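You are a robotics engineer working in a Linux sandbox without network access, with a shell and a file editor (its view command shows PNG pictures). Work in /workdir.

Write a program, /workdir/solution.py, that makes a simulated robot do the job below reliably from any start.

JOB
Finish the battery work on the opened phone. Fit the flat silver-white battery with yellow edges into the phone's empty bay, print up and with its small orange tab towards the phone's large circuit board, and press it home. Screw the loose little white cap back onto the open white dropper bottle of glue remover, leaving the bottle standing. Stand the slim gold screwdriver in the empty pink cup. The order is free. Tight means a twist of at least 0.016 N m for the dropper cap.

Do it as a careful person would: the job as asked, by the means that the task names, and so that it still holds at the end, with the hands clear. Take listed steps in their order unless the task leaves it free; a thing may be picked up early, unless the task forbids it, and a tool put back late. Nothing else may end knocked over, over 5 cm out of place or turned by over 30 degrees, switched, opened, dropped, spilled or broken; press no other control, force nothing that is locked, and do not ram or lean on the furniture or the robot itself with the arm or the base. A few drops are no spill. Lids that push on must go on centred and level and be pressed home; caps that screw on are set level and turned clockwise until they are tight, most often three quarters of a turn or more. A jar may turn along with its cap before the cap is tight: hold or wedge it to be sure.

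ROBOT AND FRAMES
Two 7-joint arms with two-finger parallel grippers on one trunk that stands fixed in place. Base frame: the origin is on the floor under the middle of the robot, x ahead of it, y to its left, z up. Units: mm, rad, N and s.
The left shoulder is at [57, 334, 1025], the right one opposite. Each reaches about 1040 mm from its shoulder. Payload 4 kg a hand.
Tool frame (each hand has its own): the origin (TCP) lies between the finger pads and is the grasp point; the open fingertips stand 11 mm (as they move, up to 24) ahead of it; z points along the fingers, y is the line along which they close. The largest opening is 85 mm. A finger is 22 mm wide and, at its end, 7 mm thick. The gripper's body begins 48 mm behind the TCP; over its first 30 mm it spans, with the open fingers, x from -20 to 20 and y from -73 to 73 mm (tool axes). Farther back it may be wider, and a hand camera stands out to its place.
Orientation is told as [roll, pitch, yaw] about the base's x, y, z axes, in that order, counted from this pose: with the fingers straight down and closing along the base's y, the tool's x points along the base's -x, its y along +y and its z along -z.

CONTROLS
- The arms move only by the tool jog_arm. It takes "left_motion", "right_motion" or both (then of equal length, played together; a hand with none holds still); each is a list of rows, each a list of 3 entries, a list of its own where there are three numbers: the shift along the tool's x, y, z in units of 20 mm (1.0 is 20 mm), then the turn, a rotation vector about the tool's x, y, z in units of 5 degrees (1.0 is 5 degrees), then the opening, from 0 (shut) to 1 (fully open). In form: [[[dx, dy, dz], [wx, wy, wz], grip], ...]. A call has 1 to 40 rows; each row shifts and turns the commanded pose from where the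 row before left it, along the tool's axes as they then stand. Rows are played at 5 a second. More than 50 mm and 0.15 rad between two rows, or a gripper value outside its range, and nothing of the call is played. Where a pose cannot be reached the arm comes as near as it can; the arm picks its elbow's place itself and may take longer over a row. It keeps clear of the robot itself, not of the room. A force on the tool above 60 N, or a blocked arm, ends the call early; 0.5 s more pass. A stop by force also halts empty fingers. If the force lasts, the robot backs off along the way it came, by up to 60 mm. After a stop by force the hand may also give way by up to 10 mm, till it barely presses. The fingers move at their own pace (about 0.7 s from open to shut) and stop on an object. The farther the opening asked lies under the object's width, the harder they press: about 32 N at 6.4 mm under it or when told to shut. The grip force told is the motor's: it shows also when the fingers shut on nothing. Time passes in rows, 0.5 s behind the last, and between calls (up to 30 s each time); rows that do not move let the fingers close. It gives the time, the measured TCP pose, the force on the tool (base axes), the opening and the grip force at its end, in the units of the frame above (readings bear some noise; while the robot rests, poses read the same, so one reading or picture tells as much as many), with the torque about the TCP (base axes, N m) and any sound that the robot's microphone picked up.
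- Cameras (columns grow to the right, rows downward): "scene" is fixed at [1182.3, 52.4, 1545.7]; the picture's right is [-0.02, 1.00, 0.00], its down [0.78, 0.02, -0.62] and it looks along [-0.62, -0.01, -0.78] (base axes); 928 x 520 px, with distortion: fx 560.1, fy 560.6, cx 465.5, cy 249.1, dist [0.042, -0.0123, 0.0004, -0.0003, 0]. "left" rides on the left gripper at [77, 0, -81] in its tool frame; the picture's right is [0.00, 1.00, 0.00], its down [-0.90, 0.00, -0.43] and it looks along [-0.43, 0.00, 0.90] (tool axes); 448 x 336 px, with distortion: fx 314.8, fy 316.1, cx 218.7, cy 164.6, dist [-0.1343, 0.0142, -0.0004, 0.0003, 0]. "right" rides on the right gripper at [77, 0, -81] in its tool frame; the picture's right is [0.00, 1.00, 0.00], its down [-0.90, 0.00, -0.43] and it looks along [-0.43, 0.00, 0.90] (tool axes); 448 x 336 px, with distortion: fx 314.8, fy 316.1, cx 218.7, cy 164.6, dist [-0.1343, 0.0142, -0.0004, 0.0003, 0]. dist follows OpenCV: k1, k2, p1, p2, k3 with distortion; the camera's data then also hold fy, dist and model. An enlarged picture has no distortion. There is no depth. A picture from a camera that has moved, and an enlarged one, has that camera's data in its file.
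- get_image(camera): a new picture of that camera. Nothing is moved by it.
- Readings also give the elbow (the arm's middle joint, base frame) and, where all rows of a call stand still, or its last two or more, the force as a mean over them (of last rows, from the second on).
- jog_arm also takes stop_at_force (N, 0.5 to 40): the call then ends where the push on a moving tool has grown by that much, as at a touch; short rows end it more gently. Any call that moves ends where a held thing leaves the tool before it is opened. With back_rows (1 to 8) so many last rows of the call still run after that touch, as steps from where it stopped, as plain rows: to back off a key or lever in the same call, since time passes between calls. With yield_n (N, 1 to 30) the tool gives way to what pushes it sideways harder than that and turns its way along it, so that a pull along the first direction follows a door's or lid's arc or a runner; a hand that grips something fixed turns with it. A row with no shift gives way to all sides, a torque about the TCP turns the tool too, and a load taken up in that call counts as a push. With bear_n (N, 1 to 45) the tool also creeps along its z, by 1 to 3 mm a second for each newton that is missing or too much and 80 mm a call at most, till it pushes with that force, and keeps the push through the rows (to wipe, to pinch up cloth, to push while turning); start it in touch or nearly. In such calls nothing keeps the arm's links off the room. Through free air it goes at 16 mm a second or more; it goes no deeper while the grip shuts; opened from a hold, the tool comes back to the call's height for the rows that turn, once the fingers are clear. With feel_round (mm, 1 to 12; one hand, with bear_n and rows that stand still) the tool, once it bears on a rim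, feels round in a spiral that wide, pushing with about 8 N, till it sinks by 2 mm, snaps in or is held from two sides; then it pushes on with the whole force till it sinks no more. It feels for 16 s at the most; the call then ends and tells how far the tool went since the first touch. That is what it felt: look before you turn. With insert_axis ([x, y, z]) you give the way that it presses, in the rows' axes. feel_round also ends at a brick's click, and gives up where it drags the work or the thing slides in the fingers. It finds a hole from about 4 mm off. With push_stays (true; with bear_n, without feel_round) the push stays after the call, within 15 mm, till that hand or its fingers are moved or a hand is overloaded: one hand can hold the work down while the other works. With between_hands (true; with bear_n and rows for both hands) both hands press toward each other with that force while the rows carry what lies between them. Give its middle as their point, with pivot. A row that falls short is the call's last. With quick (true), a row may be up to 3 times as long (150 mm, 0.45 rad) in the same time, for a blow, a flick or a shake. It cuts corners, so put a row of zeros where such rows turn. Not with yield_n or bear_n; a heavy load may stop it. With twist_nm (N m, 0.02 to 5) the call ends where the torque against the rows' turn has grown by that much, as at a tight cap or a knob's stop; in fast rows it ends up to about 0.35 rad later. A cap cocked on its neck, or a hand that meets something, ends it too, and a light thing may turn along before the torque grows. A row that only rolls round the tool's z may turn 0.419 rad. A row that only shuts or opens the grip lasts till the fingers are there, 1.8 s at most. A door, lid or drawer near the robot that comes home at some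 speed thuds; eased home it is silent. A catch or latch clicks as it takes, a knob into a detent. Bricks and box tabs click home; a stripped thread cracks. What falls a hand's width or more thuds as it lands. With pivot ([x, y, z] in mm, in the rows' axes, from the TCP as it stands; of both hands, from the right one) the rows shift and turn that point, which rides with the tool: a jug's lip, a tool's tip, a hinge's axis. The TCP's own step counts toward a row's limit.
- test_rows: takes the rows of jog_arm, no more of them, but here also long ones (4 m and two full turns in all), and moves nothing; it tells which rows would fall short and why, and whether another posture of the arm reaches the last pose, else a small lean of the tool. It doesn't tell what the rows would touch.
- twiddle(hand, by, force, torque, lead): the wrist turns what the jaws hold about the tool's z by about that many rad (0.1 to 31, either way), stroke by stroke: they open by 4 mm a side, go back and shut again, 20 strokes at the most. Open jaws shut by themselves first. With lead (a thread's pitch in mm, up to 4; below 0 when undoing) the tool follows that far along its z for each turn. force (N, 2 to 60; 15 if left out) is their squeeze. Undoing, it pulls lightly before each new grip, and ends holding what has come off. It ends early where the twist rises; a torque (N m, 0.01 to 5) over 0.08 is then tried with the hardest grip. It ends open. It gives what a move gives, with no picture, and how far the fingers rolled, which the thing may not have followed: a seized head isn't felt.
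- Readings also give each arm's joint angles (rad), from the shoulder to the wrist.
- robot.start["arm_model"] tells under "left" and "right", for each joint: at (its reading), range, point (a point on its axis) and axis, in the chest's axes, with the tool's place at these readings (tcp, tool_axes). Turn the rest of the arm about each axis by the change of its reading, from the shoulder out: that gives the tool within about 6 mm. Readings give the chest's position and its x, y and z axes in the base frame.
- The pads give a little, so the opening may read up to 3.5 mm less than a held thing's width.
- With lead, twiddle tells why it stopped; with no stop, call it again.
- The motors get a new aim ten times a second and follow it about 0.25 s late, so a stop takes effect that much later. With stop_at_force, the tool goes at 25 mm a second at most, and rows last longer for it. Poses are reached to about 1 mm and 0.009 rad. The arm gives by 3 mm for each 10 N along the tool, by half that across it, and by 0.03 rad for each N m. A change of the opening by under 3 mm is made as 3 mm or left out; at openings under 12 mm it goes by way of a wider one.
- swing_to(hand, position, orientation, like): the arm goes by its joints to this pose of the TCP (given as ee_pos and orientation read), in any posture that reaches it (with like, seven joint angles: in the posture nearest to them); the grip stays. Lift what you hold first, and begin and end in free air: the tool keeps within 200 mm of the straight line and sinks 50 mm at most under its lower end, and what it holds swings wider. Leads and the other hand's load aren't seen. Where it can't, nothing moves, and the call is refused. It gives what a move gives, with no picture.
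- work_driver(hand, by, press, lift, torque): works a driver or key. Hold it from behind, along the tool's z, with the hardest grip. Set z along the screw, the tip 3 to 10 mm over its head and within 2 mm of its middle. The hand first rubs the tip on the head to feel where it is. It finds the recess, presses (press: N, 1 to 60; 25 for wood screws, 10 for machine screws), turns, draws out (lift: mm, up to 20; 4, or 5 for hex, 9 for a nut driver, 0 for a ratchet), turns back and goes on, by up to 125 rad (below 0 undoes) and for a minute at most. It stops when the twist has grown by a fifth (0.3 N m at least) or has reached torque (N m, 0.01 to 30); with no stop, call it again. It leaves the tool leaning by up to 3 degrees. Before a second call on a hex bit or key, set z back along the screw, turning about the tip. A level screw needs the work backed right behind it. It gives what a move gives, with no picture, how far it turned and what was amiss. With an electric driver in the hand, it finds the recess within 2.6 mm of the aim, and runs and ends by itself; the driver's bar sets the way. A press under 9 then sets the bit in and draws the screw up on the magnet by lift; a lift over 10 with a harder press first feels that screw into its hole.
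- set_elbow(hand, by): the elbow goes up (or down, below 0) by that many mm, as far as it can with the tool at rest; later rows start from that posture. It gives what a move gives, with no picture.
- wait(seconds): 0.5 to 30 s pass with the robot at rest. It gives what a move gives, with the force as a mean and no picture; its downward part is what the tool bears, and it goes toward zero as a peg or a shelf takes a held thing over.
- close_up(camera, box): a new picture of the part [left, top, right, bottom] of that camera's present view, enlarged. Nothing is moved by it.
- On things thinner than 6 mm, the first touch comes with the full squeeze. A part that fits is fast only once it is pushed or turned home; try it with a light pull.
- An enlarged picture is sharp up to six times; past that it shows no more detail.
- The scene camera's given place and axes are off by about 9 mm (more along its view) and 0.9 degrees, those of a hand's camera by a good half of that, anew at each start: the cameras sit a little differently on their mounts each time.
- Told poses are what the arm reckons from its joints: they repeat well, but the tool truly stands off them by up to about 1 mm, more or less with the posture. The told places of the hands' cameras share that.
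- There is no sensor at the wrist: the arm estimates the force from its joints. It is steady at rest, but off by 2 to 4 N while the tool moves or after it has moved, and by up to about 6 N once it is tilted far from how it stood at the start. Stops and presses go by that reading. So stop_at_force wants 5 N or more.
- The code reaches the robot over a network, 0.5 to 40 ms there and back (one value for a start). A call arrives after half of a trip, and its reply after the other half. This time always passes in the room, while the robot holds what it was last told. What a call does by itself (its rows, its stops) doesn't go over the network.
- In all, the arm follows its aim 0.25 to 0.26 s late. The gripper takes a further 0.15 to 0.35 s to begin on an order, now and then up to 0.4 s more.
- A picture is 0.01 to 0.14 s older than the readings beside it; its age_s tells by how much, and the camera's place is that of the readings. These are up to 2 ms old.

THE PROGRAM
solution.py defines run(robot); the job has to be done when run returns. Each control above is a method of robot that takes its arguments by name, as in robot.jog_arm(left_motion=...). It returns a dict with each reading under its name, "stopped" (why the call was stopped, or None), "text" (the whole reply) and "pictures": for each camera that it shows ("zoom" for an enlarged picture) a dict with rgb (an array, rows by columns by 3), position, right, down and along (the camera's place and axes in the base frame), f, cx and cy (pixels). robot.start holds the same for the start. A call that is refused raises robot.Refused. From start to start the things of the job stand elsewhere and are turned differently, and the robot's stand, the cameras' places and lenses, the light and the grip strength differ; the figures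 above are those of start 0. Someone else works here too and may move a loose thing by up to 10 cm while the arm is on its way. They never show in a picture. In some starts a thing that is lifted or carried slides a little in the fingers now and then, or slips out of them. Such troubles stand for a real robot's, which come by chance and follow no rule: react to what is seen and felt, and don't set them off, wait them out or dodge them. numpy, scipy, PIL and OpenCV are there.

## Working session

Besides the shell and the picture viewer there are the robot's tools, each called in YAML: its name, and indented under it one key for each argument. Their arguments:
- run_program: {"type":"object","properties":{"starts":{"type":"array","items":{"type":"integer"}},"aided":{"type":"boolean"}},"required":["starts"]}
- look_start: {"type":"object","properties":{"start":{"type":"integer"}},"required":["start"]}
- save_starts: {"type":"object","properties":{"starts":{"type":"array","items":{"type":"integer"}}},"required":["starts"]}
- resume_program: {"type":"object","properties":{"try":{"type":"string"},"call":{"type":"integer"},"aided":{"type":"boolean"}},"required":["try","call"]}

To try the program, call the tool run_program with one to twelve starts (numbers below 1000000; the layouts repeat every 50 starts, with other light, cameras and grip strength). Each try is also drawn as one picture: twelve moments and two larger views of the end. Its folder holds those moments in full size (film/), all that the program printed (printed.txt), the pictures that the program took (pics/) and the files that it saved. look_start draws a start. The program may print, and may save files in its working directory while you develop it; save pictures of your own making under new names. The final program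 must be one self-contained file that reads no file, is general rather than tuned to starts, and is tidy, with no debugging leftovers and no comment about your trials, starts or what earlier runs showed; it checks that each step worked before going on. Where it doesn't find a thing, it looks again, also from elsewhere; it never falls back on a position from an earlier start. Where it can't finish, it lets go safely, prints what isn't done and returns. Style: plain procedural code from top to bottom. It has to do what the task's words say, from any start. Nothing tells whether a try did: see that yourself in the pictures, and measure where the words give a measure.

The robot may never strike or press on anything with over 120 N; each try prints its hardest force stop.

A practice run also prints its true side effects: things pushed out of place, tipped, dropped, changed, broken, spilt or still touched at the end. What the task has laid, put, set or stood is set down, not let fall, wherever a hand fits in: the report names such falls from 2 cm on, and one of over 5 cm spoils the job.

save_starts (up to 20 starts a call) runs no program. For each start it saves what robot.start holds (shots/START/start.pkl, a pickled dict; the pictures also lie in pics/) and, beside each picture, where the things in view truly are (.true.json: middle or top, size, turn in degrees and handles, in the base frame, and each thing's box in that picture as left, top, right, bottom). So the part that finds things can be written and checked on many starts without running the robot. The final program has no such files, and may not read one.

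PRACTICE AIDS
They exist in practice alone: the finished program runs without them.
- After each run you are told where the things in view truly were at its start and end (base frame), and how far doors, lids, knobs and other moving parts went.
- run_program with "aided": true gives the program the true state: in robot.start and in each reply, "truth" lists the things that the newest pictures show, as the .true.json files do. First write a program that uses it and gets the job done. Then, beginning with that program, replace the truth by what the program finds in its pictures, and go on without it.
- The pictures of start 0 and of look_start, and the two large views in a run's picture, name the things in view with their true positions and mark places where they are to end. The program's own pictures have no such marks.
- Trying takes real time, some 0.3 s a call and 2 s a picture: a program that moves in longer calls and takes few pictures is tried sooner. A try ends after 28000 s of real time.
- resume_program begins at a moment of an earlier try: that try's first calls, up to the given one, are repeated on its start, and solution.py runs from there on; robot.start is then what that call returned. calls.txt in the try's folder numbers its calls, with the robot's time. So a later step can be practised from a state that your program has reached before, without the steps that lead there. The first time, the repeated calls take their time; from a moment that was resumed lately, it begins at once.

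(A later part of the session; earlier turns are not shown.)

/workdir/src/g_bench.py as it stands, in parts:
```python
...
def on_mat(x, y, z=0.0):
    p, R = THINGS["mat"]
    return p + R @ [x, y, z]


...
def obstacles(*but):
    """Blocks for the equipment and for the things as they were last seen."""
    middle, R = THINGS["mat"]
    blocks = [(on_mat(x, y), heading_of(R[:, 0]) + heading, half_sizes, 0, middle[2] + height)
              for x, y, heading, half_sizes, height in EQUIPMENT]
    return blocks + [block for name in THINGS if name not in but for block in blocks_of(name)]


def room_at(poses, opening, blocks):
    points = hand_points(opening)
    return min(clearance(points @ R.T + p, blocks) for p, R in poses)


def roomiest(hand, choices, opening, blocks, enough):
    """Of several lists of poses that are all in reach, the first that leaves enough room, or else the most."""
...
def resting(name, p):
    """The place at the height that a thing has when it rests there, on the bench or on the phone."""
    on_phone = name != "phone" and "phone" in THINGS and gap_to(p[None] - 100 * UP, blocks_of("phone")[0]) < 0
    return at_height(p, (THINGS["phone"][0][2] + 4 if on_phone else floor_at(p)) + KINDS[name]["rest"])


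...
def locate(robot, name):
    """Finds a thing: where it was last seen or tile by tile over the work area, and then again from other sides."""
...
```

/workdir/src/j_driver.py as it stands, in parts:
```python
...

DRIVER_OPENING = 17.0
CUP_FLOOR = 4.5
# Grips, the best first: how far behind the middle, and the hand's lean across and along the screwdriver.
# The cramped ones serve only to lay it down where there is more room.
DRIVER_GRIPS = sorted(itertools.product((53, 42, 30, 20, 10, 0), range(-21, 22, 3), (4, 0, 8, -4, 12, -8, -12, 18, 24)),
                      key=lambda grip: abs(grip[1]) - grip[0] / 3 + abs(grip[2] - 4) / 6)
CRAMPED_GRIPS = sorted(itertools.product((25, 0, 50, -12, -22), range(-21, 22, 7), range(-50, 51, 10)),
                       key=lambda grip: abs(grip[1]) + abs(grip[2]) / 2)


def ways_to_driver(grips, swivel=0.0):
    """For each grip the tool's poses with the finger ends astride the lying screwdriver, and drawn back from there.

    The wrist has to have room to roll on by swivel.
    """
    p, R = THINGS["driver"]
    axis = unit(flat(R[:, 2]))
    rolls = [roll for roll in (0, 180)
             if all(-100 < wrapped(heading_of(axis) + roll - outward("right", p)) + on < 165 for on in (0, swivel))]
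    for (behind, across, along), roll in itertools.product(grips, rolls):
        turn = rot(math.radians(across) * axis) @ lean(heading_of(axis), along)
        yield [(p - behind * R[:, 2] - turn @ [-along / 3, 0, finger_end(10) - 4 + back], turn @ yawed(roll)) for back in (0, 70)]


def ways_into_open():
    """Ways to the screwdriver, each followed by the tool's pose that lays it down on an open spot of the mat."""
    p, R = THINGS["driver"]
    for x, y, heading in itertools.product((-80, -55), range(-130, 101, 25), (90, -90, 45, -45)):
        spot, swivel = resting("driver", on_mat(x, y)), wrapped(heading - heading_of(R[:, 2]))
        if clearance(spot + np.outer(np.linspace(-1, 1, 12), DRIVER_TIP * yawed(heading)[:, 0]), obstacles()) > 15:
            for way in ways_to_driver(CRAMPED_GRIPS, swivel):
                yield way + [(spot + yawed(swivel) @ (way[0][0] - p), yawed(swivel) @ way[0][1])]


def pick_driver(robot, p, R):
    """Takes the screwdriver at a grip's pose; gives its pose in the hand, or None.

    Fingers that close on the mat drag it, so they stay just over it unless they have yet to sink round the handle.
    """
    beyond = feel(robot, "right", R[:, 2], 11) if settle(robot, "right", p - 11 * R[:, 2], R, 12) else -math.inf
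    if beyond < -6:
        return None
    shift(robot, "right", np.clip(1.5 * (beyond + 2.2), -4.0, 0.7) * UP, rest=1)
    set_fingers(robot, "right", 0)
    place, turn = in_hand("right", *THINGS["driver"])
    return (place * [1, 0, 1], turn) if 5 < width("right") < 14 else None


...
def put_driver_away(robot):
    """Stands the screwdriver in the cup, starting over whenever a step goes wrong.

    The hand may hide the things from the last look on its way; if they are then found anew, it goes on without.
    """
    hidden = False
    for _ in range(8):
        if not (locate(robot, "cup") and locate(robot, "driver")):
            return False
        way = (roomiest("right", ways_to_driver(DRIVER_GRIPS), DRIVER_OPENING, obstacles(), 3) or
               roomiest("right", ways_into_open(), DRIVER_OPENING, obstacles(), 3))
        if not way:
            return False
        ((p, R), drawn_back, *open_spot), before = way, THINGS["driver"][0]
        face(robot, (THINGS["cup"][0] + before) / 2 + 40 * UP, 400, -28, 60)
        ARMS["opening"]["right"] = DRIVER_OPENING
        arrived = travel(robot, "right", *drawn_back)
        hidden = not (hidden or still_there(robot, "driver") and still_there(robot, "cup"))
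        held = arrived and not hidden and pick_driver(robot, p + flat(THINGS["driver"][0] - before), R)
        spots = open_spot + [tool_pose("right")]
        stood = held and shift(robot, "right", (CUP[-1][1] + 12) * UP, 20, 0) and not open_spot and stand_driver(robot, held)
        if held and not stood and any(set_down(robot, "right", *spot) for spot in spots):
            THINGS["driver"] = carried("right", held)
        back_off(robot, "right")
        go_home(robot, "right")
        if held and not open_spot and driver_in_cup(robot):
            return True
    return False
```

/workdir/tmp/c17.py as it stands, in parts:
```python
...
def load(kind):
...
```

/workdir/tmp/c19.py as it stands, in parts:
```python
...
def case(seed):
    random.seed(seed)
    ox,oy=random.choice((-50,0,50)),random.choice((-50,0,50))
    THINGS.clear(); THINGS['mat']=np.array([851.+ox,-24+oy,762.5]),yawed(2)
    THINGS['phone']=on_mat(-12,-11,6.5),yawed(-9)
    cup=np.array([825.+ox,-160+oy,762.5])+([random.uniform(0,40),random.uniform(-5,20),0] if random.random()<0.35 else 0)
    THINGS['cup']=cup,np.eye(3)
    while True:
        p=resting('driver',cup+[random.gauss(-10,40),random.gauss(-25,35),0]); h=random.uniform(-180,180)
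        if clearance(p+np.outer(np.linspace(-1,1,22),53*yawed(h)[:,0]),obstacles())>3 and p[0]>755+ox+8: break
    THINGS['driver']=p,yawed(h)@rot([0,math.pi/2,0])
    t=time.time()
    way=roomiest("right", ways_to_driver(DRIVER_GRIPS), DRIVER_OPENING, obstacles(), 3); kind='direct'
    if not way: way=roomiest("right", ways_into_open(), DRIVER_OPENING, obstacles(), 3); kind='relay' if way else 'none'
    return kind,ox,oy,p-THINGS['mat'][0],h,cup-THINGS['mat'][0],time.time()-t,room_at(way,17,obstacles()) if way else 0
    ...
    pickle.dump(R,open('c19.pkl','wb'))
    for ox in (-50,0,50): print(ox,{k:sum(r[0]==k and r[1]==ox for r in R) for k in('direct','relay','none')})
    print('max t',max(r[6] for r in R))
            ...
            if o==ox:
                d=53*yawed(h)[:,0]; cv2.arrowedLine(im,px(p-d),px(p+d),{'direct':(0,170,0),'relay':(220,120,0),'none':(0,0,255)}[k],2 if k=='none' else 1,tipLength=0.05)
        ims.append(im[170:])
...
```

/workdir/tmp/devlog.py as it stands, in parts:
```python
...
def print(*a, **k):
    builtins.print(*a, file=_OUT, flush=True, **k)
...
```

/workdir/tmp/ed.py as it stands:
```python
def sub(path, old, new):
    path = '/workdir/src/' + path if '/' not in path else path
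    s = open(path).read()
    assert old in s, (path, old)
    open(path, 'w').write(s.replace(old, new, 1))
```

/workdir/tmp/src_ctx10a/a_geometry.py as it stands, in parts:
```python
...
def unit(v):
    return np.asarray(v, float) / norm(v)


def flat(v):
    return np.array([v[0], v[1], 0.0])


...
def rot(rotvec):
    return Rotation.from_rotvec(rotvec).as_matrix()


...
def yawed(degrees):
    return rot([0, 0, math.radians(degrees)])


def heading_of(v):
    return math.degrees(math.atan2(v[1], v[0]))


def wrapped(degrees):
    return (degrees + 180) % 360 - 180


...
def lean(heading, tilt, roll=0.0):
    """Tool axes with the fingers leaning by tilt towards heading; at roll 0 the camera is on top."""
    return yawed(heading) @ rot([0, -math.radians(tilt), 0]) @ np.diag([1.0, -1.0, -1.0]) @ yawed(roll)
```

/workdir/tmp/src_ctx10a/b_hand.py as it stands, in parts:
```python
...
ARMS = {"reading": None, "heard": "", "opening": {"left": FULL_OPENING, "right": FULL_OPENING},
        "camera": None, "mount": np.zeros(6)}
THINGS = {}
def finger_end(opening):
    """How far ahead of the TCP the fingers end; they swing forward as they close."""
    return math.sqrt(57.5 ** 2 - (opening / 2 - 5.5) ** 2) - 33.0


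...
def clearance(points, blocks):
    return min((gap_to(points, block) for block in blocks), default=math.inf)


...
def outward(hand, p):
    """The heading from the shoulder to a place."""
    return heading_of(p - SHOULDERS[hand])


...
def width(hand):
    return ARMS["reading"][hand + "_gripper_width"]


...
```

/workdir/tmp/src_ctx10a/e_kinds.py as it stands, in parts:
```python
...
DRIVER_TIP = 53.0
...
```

View /workdir/tmp/v.png

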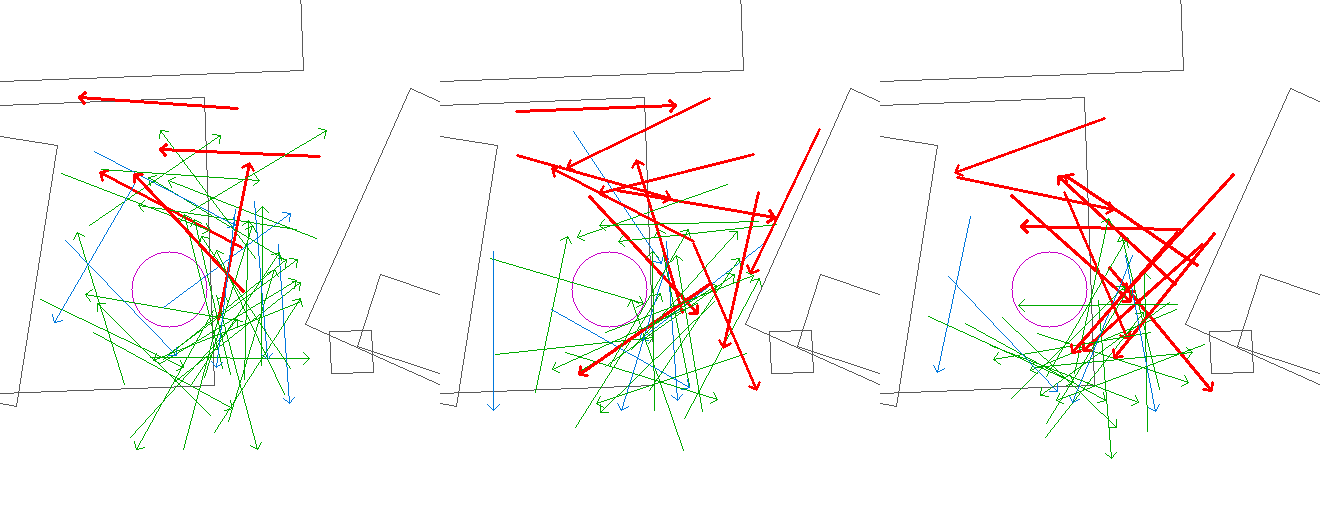

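```bash
cd /workdir/tmp && cat > c20.py <<'E'
from off import *
exec(open('/workdir/src/j_driver.py').read())
import multiprocessing as mp
R_=[r for r in pickle.load(open('c19.pkl','rb')) if r[0]=='none']
def ways(behinds,acrosses,alongs,skews):
    p,R=THINGS['driver']; axis=unit(flat(R[:,2]))
    for skew in skews:
      ax=yawed(skew)@axis
      for behind,across,along,roll in itertools.product(behinds,acrosses,alongs,(0,180)):
        if not -100<wrapped(heading_of(ax)+roll-outward('right',p))<165: continue
        turn=rot(math.radians(across)*ax)@lean(heading_of(ax),along)
        yield [(p-behind*R[:,2]-turn@[-along/3,0,finger_end(10)-4+back],turn@yawed(roll)) for back in (0,70)]
A=range(-21,22,7);L=range(-50,51,10);B=(25,0,50,-12,-22)
V={'same grips, no laying':(B,A,L,(0,)),'+tip':((-32,-45),A,L,(0,)),'+along65':(B,A,(-65,-58,58,65),(0,)),'skew15':(B,A,L,(15,-15)),'skew30':(B,A,L,(30,-30)),'skew30+tip':((-32,-45),A,L,(15,-15,30,-30))}
def case(r):
    k,ox,oy,p,h,cup,_,_=r
    THINGS.clear(); m=np.array([851.+ox,-24+oy,762.5]); THINGS['mat']=m,yawed(2); THINGS['phone']=on_mat(-12,-11,6.5),yawed(-9); THINGS['cup']=m+cup,np.eye(3)
    THINGS['driver']=m+p,yawed(h)@rot([0,math.pi/2,0])
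    out=[]
    for n,v in V.items():
        w=roomiest('right',ways(*v),17,obstacles(),3); out.append(bool(w) and room_at(w,17,obstacles())>1.5)
    return out
if __name__=='__main__':
    with mp.Pool(2) as P: O=np.array(P.map(case,R_))
    print(len(R_),dict(zip(V,O.sum(0))),'any',O.any(1).sum(),'tip or along',O[:,:3].any(1).sum())
E
time python c20.py
```

```text
29 {'same grips, no laying': np.int64(1), '+tip': np.int64(8), '+along65': np.int64(3), 'skew15': np.int64(5), 'skew30': np.int64(14), 'skew30+tip': np.int64(14)} any 22 tip or along 9
real	0m25.606s
user	0m49.636s
sys	0m0.075s
```

```bash
cd /workdir && cp -r src tmp/src_ctx10b && python - <<'E'
import sys; sys.path.insert(0,'tmp')
from ed import sub
s=open('src/j_driver.py').read()
i,j=s.index('DRIVER_OPENING = 17.0'),s.index('def pick_driver')
s=s[:i]+'''CUP_FLOOR = 4.5
# Grips, the best first: how far behind the middle, and the hand's lean across and along the screwdriver.
# The cramped ones serve only to lay it down where there is more room.
DRIVER_GRIPS = sorted(itertools.product((53, 42, 30, 20, 10, 0), range(-21, 22, 3), (4, 0, 8, -4, 12, -8, -12, 18, 24)),
                      key=lambda grip: abs(grip[1]) - grip[0] / 3 + abs(grip[2] - 4) / 6)
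CRAMPED_GRIPS = sorted(itertools.product((25, 0, 50, -12, -24, -36), range(-21, 22, 7), range(-60, 61, 10)),
                       key=lambda grip: abs(grip[1]) + abs(grip[2]) / 2 - min(grip[0], 0))


def room_for_driver(p, R):
    return clearance(p + np.outer(np.linspace(-DRIVER_TIP, DRIVER_TIP, 20), R[:, 2]), obstacles())


def ways_to_driver(p, R, grips, swivel=0.0):
    """For each grip the tool's poses with the finger ends astride a lying screwdriver, and drawn back from there.

    The wrist has to have room to roll on by swivel.
    """
    axis = unit(flat(R[:, 2]))
    rolls = [roll for roll in (0, 180)
             if all(-100 < wrapped(heading_of(axis) + roll - outward("right", p)) + on < 165 for on in (0, swivel))]
    for (behind, across, along), roll in itertools.product(grips, rolls):
        turn = rot(math.radians(across) * axis) @ lean(heading_of(axis), along)
        yield [(p - behind * R[:, 2] - turn @ [-along / 3, 0, finger_end(10) - 4 + back], turn @ yawed(roll)) for back in (0, 70)]


def ways_into_open(skews, opening):
    """Ways to the screwdriver, each followed by the tool's pose that lays it down on an open spot of the mat.

    Fingers that come down askew turn it in line with them as they close.
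    """
    for grip, skew in itertools.product(CRAMPED_GRIPS, skews):
        p, R = THINGS["driver"]
        p, R = p + grip[0] * (yawed(skew) @ R - R)[:, 2], yawed(skew) @ R
        if (opening * abs(grip[1]) > 360 or skew and room_for_driver(p, R) < 0 or
                not roomiest("right", ways_to_driver(p, R, [grip]), opening, obstacles(), 3)):
            continue
        for x, y, heading in itertools.product((-80, -55), range(-130, 101, 25), (90, -90, 45, -45)):
            spot, swivel = resting("driver", on_mat(x, y)), wrapped(heading - heading_of(R[:, 2]))
            for way in ways_to_driver(p, R, [grip], swivel) if room_for_driver(spot, yawed(swivel) @ R) > 15 else ():
                yield way + [(spot + yawed(swivel) @ (way[0][0] - p), yawed(swivel) @ way[0][1])]


def way_to_driver():
    """The first way to the screwdriver that leaves room, and the opening for it; None if there is none."""
    for ways, opening in ((ways_to_driver(*THINGS["driver"], DRIVER_GRIPS), 17.0), (ways_into_open([0], 17.0), 17.0),
                          (ways_into_open([25, -25], 24.0), 24.0)):
        way = roomiest("right", ways, opening, obstacles(), 3)
        if way:
            return way, opening
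    return None


'''+s[j:]
open('src/j_driver.py','w').write(s)
sub('j_driver.py','''        if not (locate(robot, "cup") and locate(robot, "driver")):
            return False
        way = (roomiest("right", ways_to_driver(DRIVER_GRIPS), DRIVER_OPENING, obstacles(), 3) or
               roomiest("right", ways_into_open(), DRIVER_OPENING, obstacles(), 3))
        if not way:
            return False
        ((p, R), drawn_back, *open_spot), before = way, THINGS["driver"][0]
''','''        plan = locate(robot, "cup") and locate(robot, "driver") and way_to_driver()
        if not plan:
            return False
        ((p, R), drawn_back, *open_spot), ARMS["opening"]["right"] = plan
        before = THINGS["driver"][0]
''')
sub('j_driver.py','''        ARMS["opening"]["right"] = DRIVER_OPENING
''','')
sub('j_driver.py','if 5 < width("right") < 14 else None','if 2.5 < width("right") < 14 else None')
s=open('tmp/c19.py').read()
i,j=s.index('    way=roomiest("right", ways_to_driver(DRIVER'),s.index("if __name__")
s=s[:i]+'''    plan=way_to_driver(); way,o=plan or (None,0); kind='none' if not way else 'direct' if len(way)==2 else 'relay' if o==17 else 'skew'
    return kind,ox,oy,p-THINGS['mat'][0],h,cup-THINGS['mat'][0],time.time()-t,room_at(way,o,obstacles()) if way else 0
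'''+s[j:].replace("'relay','none')}","'relay','skew','none')}").replace("'none':(0,0,255)","'none':(0,0,255),'skew':(0,160,255)").replace("Pool(4)","Pool(2)").replace("c19.pkl","c21.pkl").replace("    ims=[]","    print(sorted(round(r[7],1) for r in R if r[0]!='none' and r[7]<3))\n    ims=[]")
open('tmp/c21.py','w').write(s)
E
cd tmp; time python c21.py
```

```text
-50 {'direct': 33, 'relay': 8, 'skew': 0, 'none': 4}
0 {'direct': 22, 'relay': 7, 'skew': 1, 'none': 10}
50 {'direct': 19, 'relay': 5, 'skew': 0, 'none': 11}
max t 4.143556118011475
[np.float64(0.1), np.float64(0.1), np.float64(0.3), np.float64(0.4), np.float64(0.9), np.float64(1.2), np.float64(2.3), np.float64(2.5), np.float64(2.5), np.float64(2.7), np.float64(2.7), np.float64(2.9)]
real	0m46.520s
user	1m21.449s
sys	0m0.072s
```

View /workdir/tmp/v.png

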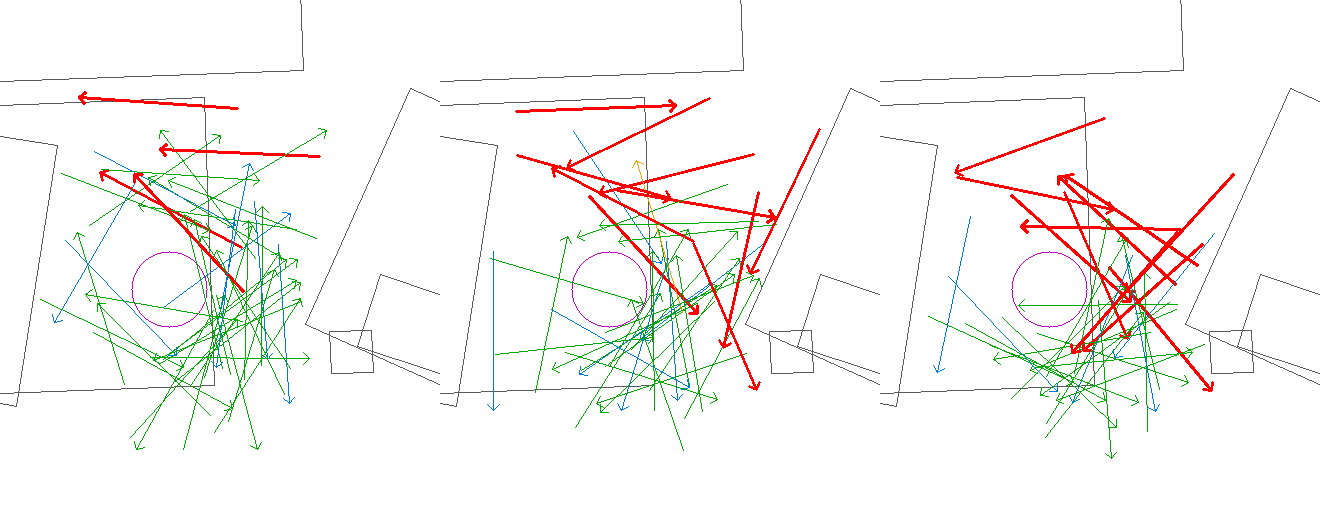

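```bash
cd /workdir && diff -r src tmp/src_ctx10b; cat tmp/mk.sh; wc -l src/*.py
```

```text
diff -r src/j_driver.py tmp/src_ctx10b/j_driver.py
5a6
> DRIVER_OPENING = 17.0
11,12c12,13
< CRAMPED_GRIPS = sorted(itertools.product((25, 0, 50, -12, -24, -36), range(-21, 22, 7), range(-60, 61, 10)),
<                        key=lambda grip: abs(grip[1]) + abs(grip[2]) / 2 - min(grip[0], 0))
---
> CRAMPED_GRIPS = sorted(itertools.product((25, 0, 50, -12, -22), range(-21, 22, 7), range(-50, 51, 10)),
>                        key=lambda grip: abs(grip[1]) + abs(grip[2]) / 2)
15,20c16,17
< def room_for_driver(p, R):
<     return clearance(p + np.outer(np.linspace(-DRIVER_TIP, DRIVER_TIP, 20), R[:, 2]), obstacles())
< 
< 
< def ways_to_driver(p, R, grips, swivel=0.0):
<     """For each grip the tool's poses with the finger ends astride a lying screwdriver, and drawn back from there.
---
> def ways_to_driver(grips, swivel=0.0):
>     """For each grip the tool's poses with the finger ends astride the lying screwdriver, and drawn back from there.
23a21
>     p, R = THINGS["driver"]
32,45c30,36
< def ways_into_open(skews, opening):
<     """Ways to the screwdriver, each followed by the tool's pose that lays it down on an open spot of the mat.
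< 
<     Fingers that come down askew turn it in line with them as they close.
<     """
<     for grip, skew in itertools.product(CRAMPED_GRIPS, skews):
<         p, R = THINGS["driver"]
<         p, R = p + grip[0] * (yawed(skew) @ R - R)[:, 2], yawed(skew) @ R
<         if (opening * abs(grip[1]) > 360 or skew and room_for_driver(p, R) < 0 or
<                 not roomiest("right", ways_to_driver(p, R, [grip]), opening, obstacles(), 3)):
<             continue
<         for x, y, heading in itertools.product((-80, -55), range(-130, 101, 25), (90, -90, 45, -45)):
<             spot, swivel = resting("driver", on_mat(x, y)), wrapped(heading - heading_of(R[:, 2]))
<             for way in ways_to_driver(p, R, [grip], swivel) if room_for_driver(spot, yawed(swivel) @ R) > 15 else ():
---
> def ways_into_open():
>     """Ways to the screwdriver, each followed by the tool's pose that lays it down on an open spot of the mat."""
>     p, R = THINGS["driver"]
>     for x, y, heading in itertools.product((-80, -55), range(-130, 101, 25), (90, -90, 45, -45)):
>         spot, swivel = resting("driver", on_mat(x, y)), wrapped(heading - heading_of(R[:, 2]))
>         if clearance(spot + np.outer(np.linspace(-1, 1, 12), DRIVER_TIP * yawed(heading)[:, 0]), obstacles()) > 15:
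>             for way in ways_to_driver(CRAMPED_GRIPS, swivel):
49,58d39
< def way_to_driver():
<     """The first way to the screwdriver that leaves room, and the opening for it; None if there is none."""
<     for ways, opening in ((ways_to_driver(*THINGS["driver"], DRIVER_GRIPS), 17.0), (ways_into_open([0], 17.0), 17.0),
<                           (ways_into_open([25, -25], 24.0), 24.0)):
<         way = roomiest("right", ways, opening, obstacles(), 3)
<         if way:
<             return way, opening
<     return None
< 
< 
70c51
<     return (place * [1, 0, 1], turn) if 2.5 < width("right") < 14 else None
---
>     return (place * [1, 0, 1], turn) if 5 < width("right") < 14 else None
118,119c99,103
<         plan = locate(robot, "cup") and locate(robot, "driver") and way_to_driver()
<         if not plan:
---
>         if not (locate(robot, "cup") and locate(robot, "driver")):
>             return False
>         way = (roomiest("right", ways_to_driver(DRIVER_GRIPS), DRIVER_OPENING, obstacles(), 3) or
>                roomiest("right", ways_into_open(), DRIVER_OPENING, obstacles(), 3))
>         if not way:
121,122c105
<         ((p, R), drawn_back, *open_spot), ARMS["opening"]["right"] = plan
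<         before = THINGS["driver"][0]
---
>         ((p, R), drawn_back, *open_spot), before = way, THINGS["driver"][0]
123a107
>         ARMS["opening"]["right"] = DRIVER_OPENING
#!/bin/bash
cd /workdir; cat src/[a-k]_*.py $1 tmp/devlog.py > solution.py; python -m pyflakes solution.py 2>/dev/null | grep -v redefinition; python -c "import ast;ast.parse(open('solution.py').read())"
   74 src/a_geometry.py
  179 src/b_hand.py
   86 src/c_camera.py
  191 src/d_models.py
  108 src/e_kinds.py
   67 src/f_mount.py
  236 src/g_bench.py
  151 src/h_battery.py
  238 src/i_cap.py
  135 src/j_driver.py
   33 src/k_run.py
 1498 total
```

```bash
cd /workdir && cat tmp/src_ctx10b/j_driver.py
```

```text
# ---------------------------------------------------------------- the screwdriver
# The right hand carries it while the left hand's camera watches from the side.

DRIVER_OPENING = 17.0
CUP_FLOOR = 4.5
# Grips, the best first: how far behind the middle, and the hand's lean across and along the screwdriver.
# The cramped ones serve only to lay it down where there is more room.
DRIVER_GRIPS = sorted(itertools.product((53, 42, 30, 20, 10, 0), range(-21, 22, 3), (4, 0, 8, -4, 12, -8, -12, 18, 24)),
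                      key=lambda grip: abs(grip[1]) - grip[0] / 3 + abs(grip[2] - 4) / 6)
CRAMPED_GRIPS = sorted(itertools.product((25, 0, 50, -12, -22), range(-21, 22, 7), range(-50, 51, 10)),
                       key=lambda grip: abs(grip[1]) + abs(grip[2]) / 2)


def ways_to_driver(grips, swivel=0.0):
    """For each grip the tool's poses with the finger ends astride the lying screwdriver, and drawn back from there.

    The wrist has to have room to roll on by swivel.
    """
    p, R = THINGS["driver"]
    axis = unit(flat(R[:, 2]))
    rolls = [roll for roll in (0, 180)
             if all(-100 < wrapped(heading_of(axis) + roll - outward("right", p)) + on < 165 for on in (0, swivel))]
    for (behind, across, along), roll in itertools.product(grips, rolls):
        turn = rot(math.radians(across) * axis) @ lean(heading_of(axis), along)
        yield [(p - behind * R[:, 2] - turn @ [-along / 3, 0, finger_end(10) - 4 + back], turn @ yawed(roll)) for back in (0, 70)]


def ways_into_open():
    """Ways to the screwdriver, each followed by the tool's pose that lays it down on an open spot of the mat."""
    p, R = THINGS["driver"]
    for x, y, heading in itertools.product((-80, -55), range(-130, 101, 25), (90, -90, 45, -45)):
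        spot, swivel = resting("driver", on_mat(x, y)), wrapped(heading - heading_of(R[:, 2]))
        if clearance(spot + np.outer(np.linspace(-1, 1, 12), DRIVER_TIP * yawed(heading)[:, 0]), obstacles()) > 15:
            for way in ways_to_driver(CRAMPED_GRIPS, swivel):
                yield way + [(spot + yawed(swivel) @ (way[0][0] - p), yawed(swivel) @ way[0][1])]


def pick_driver(robot, p, R):
    """Takes the screwdriver at a grip's pose; gives its pose in the hand, or None.

    Fingers that close on the mat drag it, so they stay just over it unless they have yet to sink round the handle.
    """
    beyond = feel(robot, "right", R[:, 2], 11) if settle(robot, "right", p - 11 * R[:, 2], R, 12) else -math.inf
    if beyond < -6:
        return None
    shift(robot, "right", np.clip(1.5 * (beyond + 2.2), -4.0, 0.7) * UP, rest=1)
    set_fingers(robot, "right", 0)
    place, turn = in_hand("right", *THINGS["driver"])
    return (place * [1, 0, 1], turn) if 5 < width("right") < 14 else None


def ways_into_cup(held):
    """The tool's poses with the held screwdriver upright over the cup and leaning in it, the deepest first."""
    cup, axis = THINGS["cup"][0], held[1][:, 2]
    tip, upright = held[0] + DRIVER_TIP * axis, 90 - math.degrees(math.asin(axis[2]))
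    for short, slope, aside in itertools.product((3, 10, 17, 24, 31), (25, 15, 8), (0, 15, -15, 30)):
        over, R = (lean(outward("right", cup) + aside, upright - by, 180 * (axis[0] > 0)) for by in (8, slope))
        yield [(cup + (CUP[-1][1] + 16) * UP - over @ tip, over), (cup + (CUP_FLOOR + short) * UP + 27 * flat(R @ axis) - R @ tip, R)]


def stand_driver(robot, held):
    """Turns the lifted screwdriver's tip down, lines it up by sight and lets it into the cup; False if that fails."""
    way = roomiest("right", ways_into_cup(held), 30, obstacles(), 4)
    if not (way and travel(robot, "right", *way[0], 20, held[0] + DRIVER_TIP * held[1][:, 2]) and holding("right")):
        return False
    p, R = carried("right", held)
    *seen, score = fit([look(robot, p, 130)], dict(KINDS["driver"], edges=held_driver_edges), p, R, (5, 0.4, 5, 0.3, 10, 0.1), 10.0)
    held = in_hand("right", *seen) if score > 0.45 else held
    way = still_there(robot, "cup") and roomiest("right", ways_into_cup(held), 30, obstacles(), 4)
    if not (way and follow(robot, "right", poses_through([tool_pose("right"), *way], step=12))):
        return False
    set_fingers(robot, "right", 30)
    shift(robot, "right", -50 * way[1][1][:, 2])
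    return True


def driver_in_cup(robot):
    """Whether the screwdriver is seen standing in the cup, which stands upright."""
    leans = [yawed(heading) @ rot([0, math.radians(180 + slope), 0]) for heading in range(0, 360, 10) for slope in (20, 30)]
    for aside in (0, -25):
        face(robot, THINGS["cup"][0] + 55 * UP, 250, aside, 45)
        view = look(robot, THINGS["cup"][0] + 55 * UP, 130)
        p, _, cup_score = best_fit(view, KINDS["cup"], THINGS["cup"][0], 15, UPRIGHT)
        _, _, score = best_fit(view, dict(KINDS["driver"], slack=(3, 3, 2, 5, 5, 0.1)), p + 52 * UP, 16, leans)
        if cup_score > KINDS["cup"]["sure"] and score > 0.45:
            return True
    return False


def put_driver_away(robot):
    """Stands the screwdriver in the cup, starting over whenever a step goes wrong.

    The hand may hide the things from the last look on its way; if they are then found anew, it goes on without.
    """
    hidden = False
    for _ in range(8):
        if not (locate(robot, "cup") and locate(robot, "driver")):
            return False
        way = (roomiest("right", ways_to_driver(DRIVER_GRIPS), DRIVER_OPENING, obstacles(), 3) or
               roomiest("right", ways_into_open(), DRIVER_OPENING, obstacles(), 3))
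        if not way:
            return False
        ((p, R), drawn_back, *open_spot), before = way, THINGS["driver"][0]
        face(robot, (THINGS["cup"][0] + before) / 2 + 40 * UP, 400, -28, 60)
        ARMS["opening"]["right"] = DRIVER_OPENING
        arrived = travel(robot, "right", *drawn_back)
        hidden = not (hidden or still_there(robot, "driver") and still_there(robot, "cup"))
        held = arrived and not hidden and pick_driver(robot, p + flat(THINGS["driver"][0] - before), R)
        spots = open_spot + [tool_pose("right")]
        stood = held and shift(robot, "right", (CUP[-1][1] + 12) * UP, 20, 0) and not open_spot and stand_driver(robot, held)
        if held and not stood and any(set_down(robot, "right", *spot) for spot in spots):
            THINGS["driver"] = carried("right", held)
        back_off(robot, "right")
        go_home(robot, "right")
        if held and not open_spot and driver_in_cup(robot):
            return True
    return False
```

```bash
cd /workdir && cp -r src tmp/src_ctx10c_skew && cp tmp/src_ctx10b/j_driver.py src/j_driver.py && python - <<'E'
import sys; sys.path.insert(0,'tmp')
from ed import sub
sub('src/j_driver.py','''    p, R = THINGS["driver"]
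    for x, y, heading in itertools.product((-80''','''    p, R = THINGS["driver"]
    grips = [grip for grip in CRAMPED_GRIPS if roomiest("right", ways_to_driver([grip]), DRIVER_OPENING, obstacles(), 3)]
    for x, y, heading in itertools.product((-80''')
sub('src/j_driver.py','for way in ways_to_driver(CRAMPED_GRIPS, swivel):','for way in ways_to_driver(grips, swivel):')
E
cat src/a_*.py src/b_*.py src/c_*.py
```

```text
"""Fits the battery into the phone, screws the cap onto the dropper bottle and stands the screwdriver in the cup.

Units are mm, N and degrees unless a name says otherwise; places are in the base frame.
"""
import itertools
import math

import cv2
import numpy as np
from scipy.spatial.transform import Rotation


# ---------------------------------------------------------------- geometry

UP = np.array([0.0, 0.0, 1.0])
FINGERS_DOWN = np.diag([-1.0, 1.0, -1.0])


def norm(v):
    return float(np.linalg.norm(v))


def unit(v):
    return np.asarray(v, float) / norm(v)


def flat(v):
    return np.array([v[0], v[1], 0.0])


def at_height(p, z):
    return np.array([p[0], p[1], z])


def rot(rotvec):
    return Rotation.from_rotvec(rotvec).as_matrix()


def rotvec(R):
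    return Rotation.from_matrix(R).as_rotvec()


def yawed(degrees):
    return rot([0, 0, math.radians(degrees)])


def heading_of(v):
    return math.degrees(math.atan2(v[1], v[0]))


def wrapped(degrees):
    return (degrees + 180) % 360 - 180


def angle_between(Ra, Rb):
    return math.degrees(norm(rotvec(Ra.T @ Rb)))


def slope_of(R):
    """How far the z axis of R leans from the vertical."""
    return math.degrees(math.acos(min(1.0, R[2, 2])))


def bettered(errors, x, scale):
    """One Gauss-Newton step towards the least sum of squared errors."""
    now = errors(x)
    slopes = np.array([errors(x + step) - now for step in np.diag(scale * 1e-4)]).T / 1e-4
    return x - scale * np.linalg.lstsq(slopes, now, rcond=None)[0]


def lean(heading, tilt, roll=0.0):
    """Tool axes with the fingers leaning by tilt towards heading; at roll 0 the camera is on top."""
    return yawed(heading) @ rot([0, -math.radians(tilt), 0]) @ np.diag([1.0, -1.0, -1.0]) @ yawed(roll)


# ---------------------------------------------------------------- the hand and the room it needs

FULL_OPENING = 85.0
WRIST_BEHIND_TCP = 309.5
WRIST_REACH = 705.0
SHOULDERS = {"left": np.array([60.0, 330.0, 1025.0]), "right": np.array([60.0, -330.0, 1025.0])}

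ARMS = {"reading": None, "heard": "", "opening": {"left": FULL_OPENING, "right": FULL_OPENING},
        "camera": None, "mount": np.zeros(6)}
THINGS = {}


def finger_end(opening):
    """How far ahead of the TCP the fingers end; they swing forward as they close."""
    return math.sqrt(57.5 ** 2 - (opening / 2 - 5.5) ** 2) - 33.0


def finger_heel(opening):
    """The edge of the finger ends that is lowest when the hand leans with its camera on top."""
    return np.array([-11.0, 0.0, finger_end(opening)])


def hand_parts(opening):
    """The hand as tapered blocks, each given by its eight corners in the tool frame."""
    end, half = finger_end(opening), opening / 2
    cuts = [(end, 11, half, half + 7), (end - 34, 11, half, half + 8), (end - 46, 14, half, half + 31),
            (end - 57, 20, half / 2, half + 31), (-62, 20, 0, max(61, half + 31)), (-95, 20, 0, 45 + 0.6 * half), (-220, 32, 0, 45)]
    parts = [[[[(x, side * y, z) for x in (-thick, thick)] for y in (inner, outer)] for z, thick, inner, outer in pair]
             for pair in zip(cuts, cuts[1:]) for side in (-1, 1)]
    for xs, side, zs in (((-40, 40), 27, (-90, -135)), ((-45, 45), 27, (-135, -220)), ((45, 95), 24, (-78, -180))):
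        parts.append([[[(x, y, z) for x in xs] for y in (-side, side)] for z in zs])
    return np.array(parts, float)


def hand_points(opening):
    along, across, through = (np.linspace([1, 0], [0, 1], n) for n in (6, 4, 4))
    return np.einsum("ai,bj,ck,nijkd->nabcd", along, across, through, hand_parts(opening)).reshape(-1, 3)


def gap_to(points, block):
    """The least distance from the points to an upright block with rounded sides; below 0 inside it."""
    middle, heading, half_sizes, radius, top = block
    q = np.abs((points - middle) @ yawed(heading))[:, :2] - half_sizes
    beside = np.linalg.norm(np.maximum(q, 0), axis=1) + np.minimum(q.max(1), 0) - radius
    above = points[:, 2] - top
    return np.where((beside > 0) & (above > 0), np.hypot(beside, above), np.maximum(beside, above)).min()


def clearance(points, blocks):
    return min((gap_to(points, block) for block in blocks), default=math.inf)


def reachable(hand, p, R):
    return norm(p - WRIST_BEHIND_TCP * R[:, 2] - SHOULDERS[hand]) < WRIST_REACH


def outward(hand, p):
    """The heading from the shoulder to a place."""
    return heading_of(p - SHOULDERS[hand])


# ---------------------------------------------------------------- moving

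def keep(reply):
    ARMS["reading"] = reply
    ARMS["heard"] += str(reply.get("heard") or "")
    return reply


def tool_pose(hand):
    reading = ARMS["reading"]
    turn = Rotation.from_euler("xyz", reading[hand + "_orientation"]).as_matrix()
    return np.array(reading[hand + "_ee_pos"], float), turn @ FINGERS_DOWN


def tool_point(hand, point):
    p, R = tool_pose(hand)
    return p + R @ point


def in_hand(hand, p, R):
    """A pose told in the tool frame."""
    q, Q = tool_pose(hand)
    return Q.T @ (p - q), Q.T @ R


def carried(hand, held):
    """Where a thing is that has the pose `held` in the tool frame."""
    return tool_point(hand, held[0]), tool_pose(hand)[1] @ held[1]


def carrying_to(p, R, held):
    """The tool's pose that brings the held thing to a pose."""
    return p - R @ held[1].T @ held[0], R @ held[1].T


def width(hand):
    return ARMS["reading"][hand + "_gripper_width"]


def poses_between(start, end, step=25.0, turn=8.0, about=(0.0, 0.0, 0.0)):
    """Poses that turn evenly while the tool point `about` runs along a straight line."""
    (p0, R0), (p1, R1) = start, end
    a, b = p0 + R0 @ about, p1 + R1 @ about
    count = max(1, math.ceil(max(norm(b - a) / step, angle_between(R0, R1) / turn)))
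    turns = [(k / count, R0 @ rot(rotvec(R0.T @ R1) * k / count)) for k in range(1, count + 1)]
    return [(a + (b - a) * share - R @ about, R) for share, R in turns]


def poses_through(corners, **options):
    return [pose for pair in zip(corners, corners[1:]) for pose in poses_between(*pair, **options)]


def follow(robot, hand, poses, rest=2, **options):
    """Plays the way from the present pose through the poses, then rests; False if the arm was stopped.

    Rows are steps, so a push that the arm keeps up against something stays as it is.
    """
    grip = ARMS["opening"][hand] / FULL_OPENING
    poses = [tool_pose(hand)] + poses
    poses += poses[-1:] * rest
    rows = [[(R0.T @ (p1 - p0) / 20).tolist(), (np.degrees(rotvec(R0.T @ R1)) / 5).tolist(), grip]
            for (p0, R0), (p1, R1) in zip(poses, poses[1:])]
    return not any(keep(robot.jog_arm(**{hand + "_motion": rows[first:first + 40]}, **options))["stopped"]
                   for first in range(0, len(rows), 40))


def move(robot, hand, p, R, step=25.0, about=(0.0, 0.0, 0.0)):
    """Goes straight to a pose; False if the arm was stopped or does not get there."""
    for _ in range(3):
        if not follow(robot, hand, poses_between(tool_pose(hand), (p, R), step, about=about)):
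            return False
        if norm(tool_pose(hand)[0] - p) < 2.5 and angle_between(tool_pose(hand)[1], R) < 1.2:
            return True
    return False


def settle(robot, hand, p, R, step=8.0, within=0.5):
    """Goes to a pose and trims until the tool reads as being there."""
    arrived = move(robot, hand, p, R, step)
    for _ in range(5):
        q, Q = tool_pose(hand)
        if not arrived or norm(p - q) < within:
            break
        arrived = follow(robot, hand, [(q + 0.6 * (p - q), Q)], rest=1)
    return arrived


def shift(robot, hand, by, step=8.0, rest=2, **options):
    p, R = tool_pose(hand)
    return follow(robot, hand, poses_between((p, R), (p + by, R), step), rest, **options)


def feel(robot, hand, way, gap):
    """Creeps along a way until the tool touches; gives how far beyond the expected gap that is (below 0: sooner)."""
    goal, beyond = tool_pose(hand)[0] + gap * way, -gap
    for _ in range(2):
        shift(robot, hand, (10 - beyond) * way, 0.8, 0, stop_at_force=5.0)
        beyond = (tool_pose(hand)[0] - goal) @ way
        if beyond > -2.0:
            break
    return beyond


def press_way(hand, inward):
    """The way to aim for a press straight down: a little inward, because the arm stretches as it gives."""
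    return -UP - inward * unit(flat(tool_pose(hand)[0] - SHOULDERS[hand]))


def set_fingers(robot, hand, opening):
    ARMS["opening"][hand] = opening
    return follow(robot, hand, [], rest=5)


def holding(hand):
    """Whether something keeps the fingers from closing as far as they were told to."""
    return width(hand) > ARMS["opening"][hand] + 3.0


# ---------------------------------------------------------------- cameras

def as_view(picture):
    """A picture freed of lens distortion, with its camera and a mask of the pixels that show the room."""
    lens = np.array([[picture["f"], 0, picture["cx"]], [0, picture.get("fy", picture["f"]), picture["cy"]], [0, 0, 1]])
    dist = np.array(picture.get("dist", np.zeros(5)), float)
    left, _, right = np.linalg.svd(np.column_stack([picture["right"], picture["down"], picture["along"]]))
    rgb = picture["rgb"].astype(np.float32)
    return {"rgb": cv2.undistort(rgb, lens, dist), "free": cv2.undistort(np.ones(rgb.shape[:2], np.float32), lens, dist),
            "position": np.array(picture["position"], float), "axes": left @ right, "lens": lens, "dist": dist}


def photograph(robot, camera):
    return as_view(robot.get_image(camera=camera)["pictures"][camera])


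def remounted(view, mount):
    """The view of a camera that sits off its told place by mount (a rotation vector and a shift)."""
    return dict(view, position=view["position"] + view["axes"] @ mount[3:], axes=view["axes"] @ rot(mount[:3]))


def project(view, points):
    q = (np.asarray(points, float) - view["position"]) @ view["axes"] @ view["lens"].T
    return q[..., :2] / np.maximum(q[..., 2:], 1.0)


def camera_rays(view, pixels):
    """Unit rays through the pixels, in the camera's own axes."""
    pixels = np.asarray(pixels, float).reshape(-1, 2)
    rays = np.c_[pixels, np.ones(len(pixels))] @ np.linalg.inv(view["lens"]).T
    return rays / np.linalg.norm(rays, axis=1, keepdims=True)


def on_plane(view, pixels, z):
    rays = camera_rays(view, pixels) @ view["axes"].T
    return view["position"] + rays * ((z - view["position"][2]) / rays[:, 2:])


def pixels_per_mm(view, p):
    return view["lens"][0, 0] / norm(p - view["position"])


def sample(image, pixels):
    pixels = np.asarray(pixels, np.float32)
    return cv2.remap(image, pixels[..., 0], pixels[..., 1], cv2.INTER_LINEAR, borderValue=0)


def in_sight(view, pixels):
    return sample(view["free"], pixels) > 0.99


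def plan_grid(middle, half, mm_per_cell):
    """A square grid of places on a level plane; rows run along x and columns along y."""
    steps = np.arange(-half, half + mm_per_cell / 2, mm_per_cell)
    return middle + np.stack(np.broadcast_arrays(steps[:, None], steps[None, :], 0.0), -1)


def hand_camera(p, R):
    """The left hand's camera, which does all the close looking, as it stands with the tool at this pose."""
    camera = remounted(ARMS["camera"], ARMS["mount"])
    return dict(camera, position=p + R @ camera["position"], axes=R @ camera["axes"])


def look(robot, at=None, size=None):
    """The hand camera's whole picture, or an enlarged one `size` high around a place, with the fingers masked."""
    p, R = tool_pose("left")
    if at is None:
        view = photograph(robot, "left")
    else:
        camera = hand_camera(p, R)
        frame = np.array(camera["free"].shape[::-1], float)
        half = frame / 2 * np.clip(size * pixels_per_mm(camera, at) / frame[1], 1 / 6, 0.95)
        ray = unit((at - camera["position"]) @ camera["axes"])
        pixel = cv2.projectPoints(np.maximum(ray, [-1, -1, 0.7])[None], np.zeros(3), np.zeros(3), camera["lens"], camera["dist"])[0]
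        middle = np.clip(pixel.ravel(), half, frame - half)
        box = [int(v) for v in np.r_[middle - half, middle + half]]
        view = as_view(robot.close_up(camera="left", box=box)["pictures"]["zoom"])
    view = remounted(dict(view, position=p + R @ ARMS["camera"]["position"]), ARMS["mount"])
    for part in hand_parts(width("left"))[:8]:
        corners = np.clip(project(view, part.reshape(-1, 3) @ R.T + p), -9000, 9000)
        cv2.fillConvexPoly(view["free"], cv2.convexHull(corners.astype(np.int32)), 0.0)
    margin = 2 * int(1 + pixels_per_mm(view, p)) + 1
    view["free"] = cv2.erode(view["free"], np.ones((margin, margin), np.uint8), borderValue=1.0)
    return view
```

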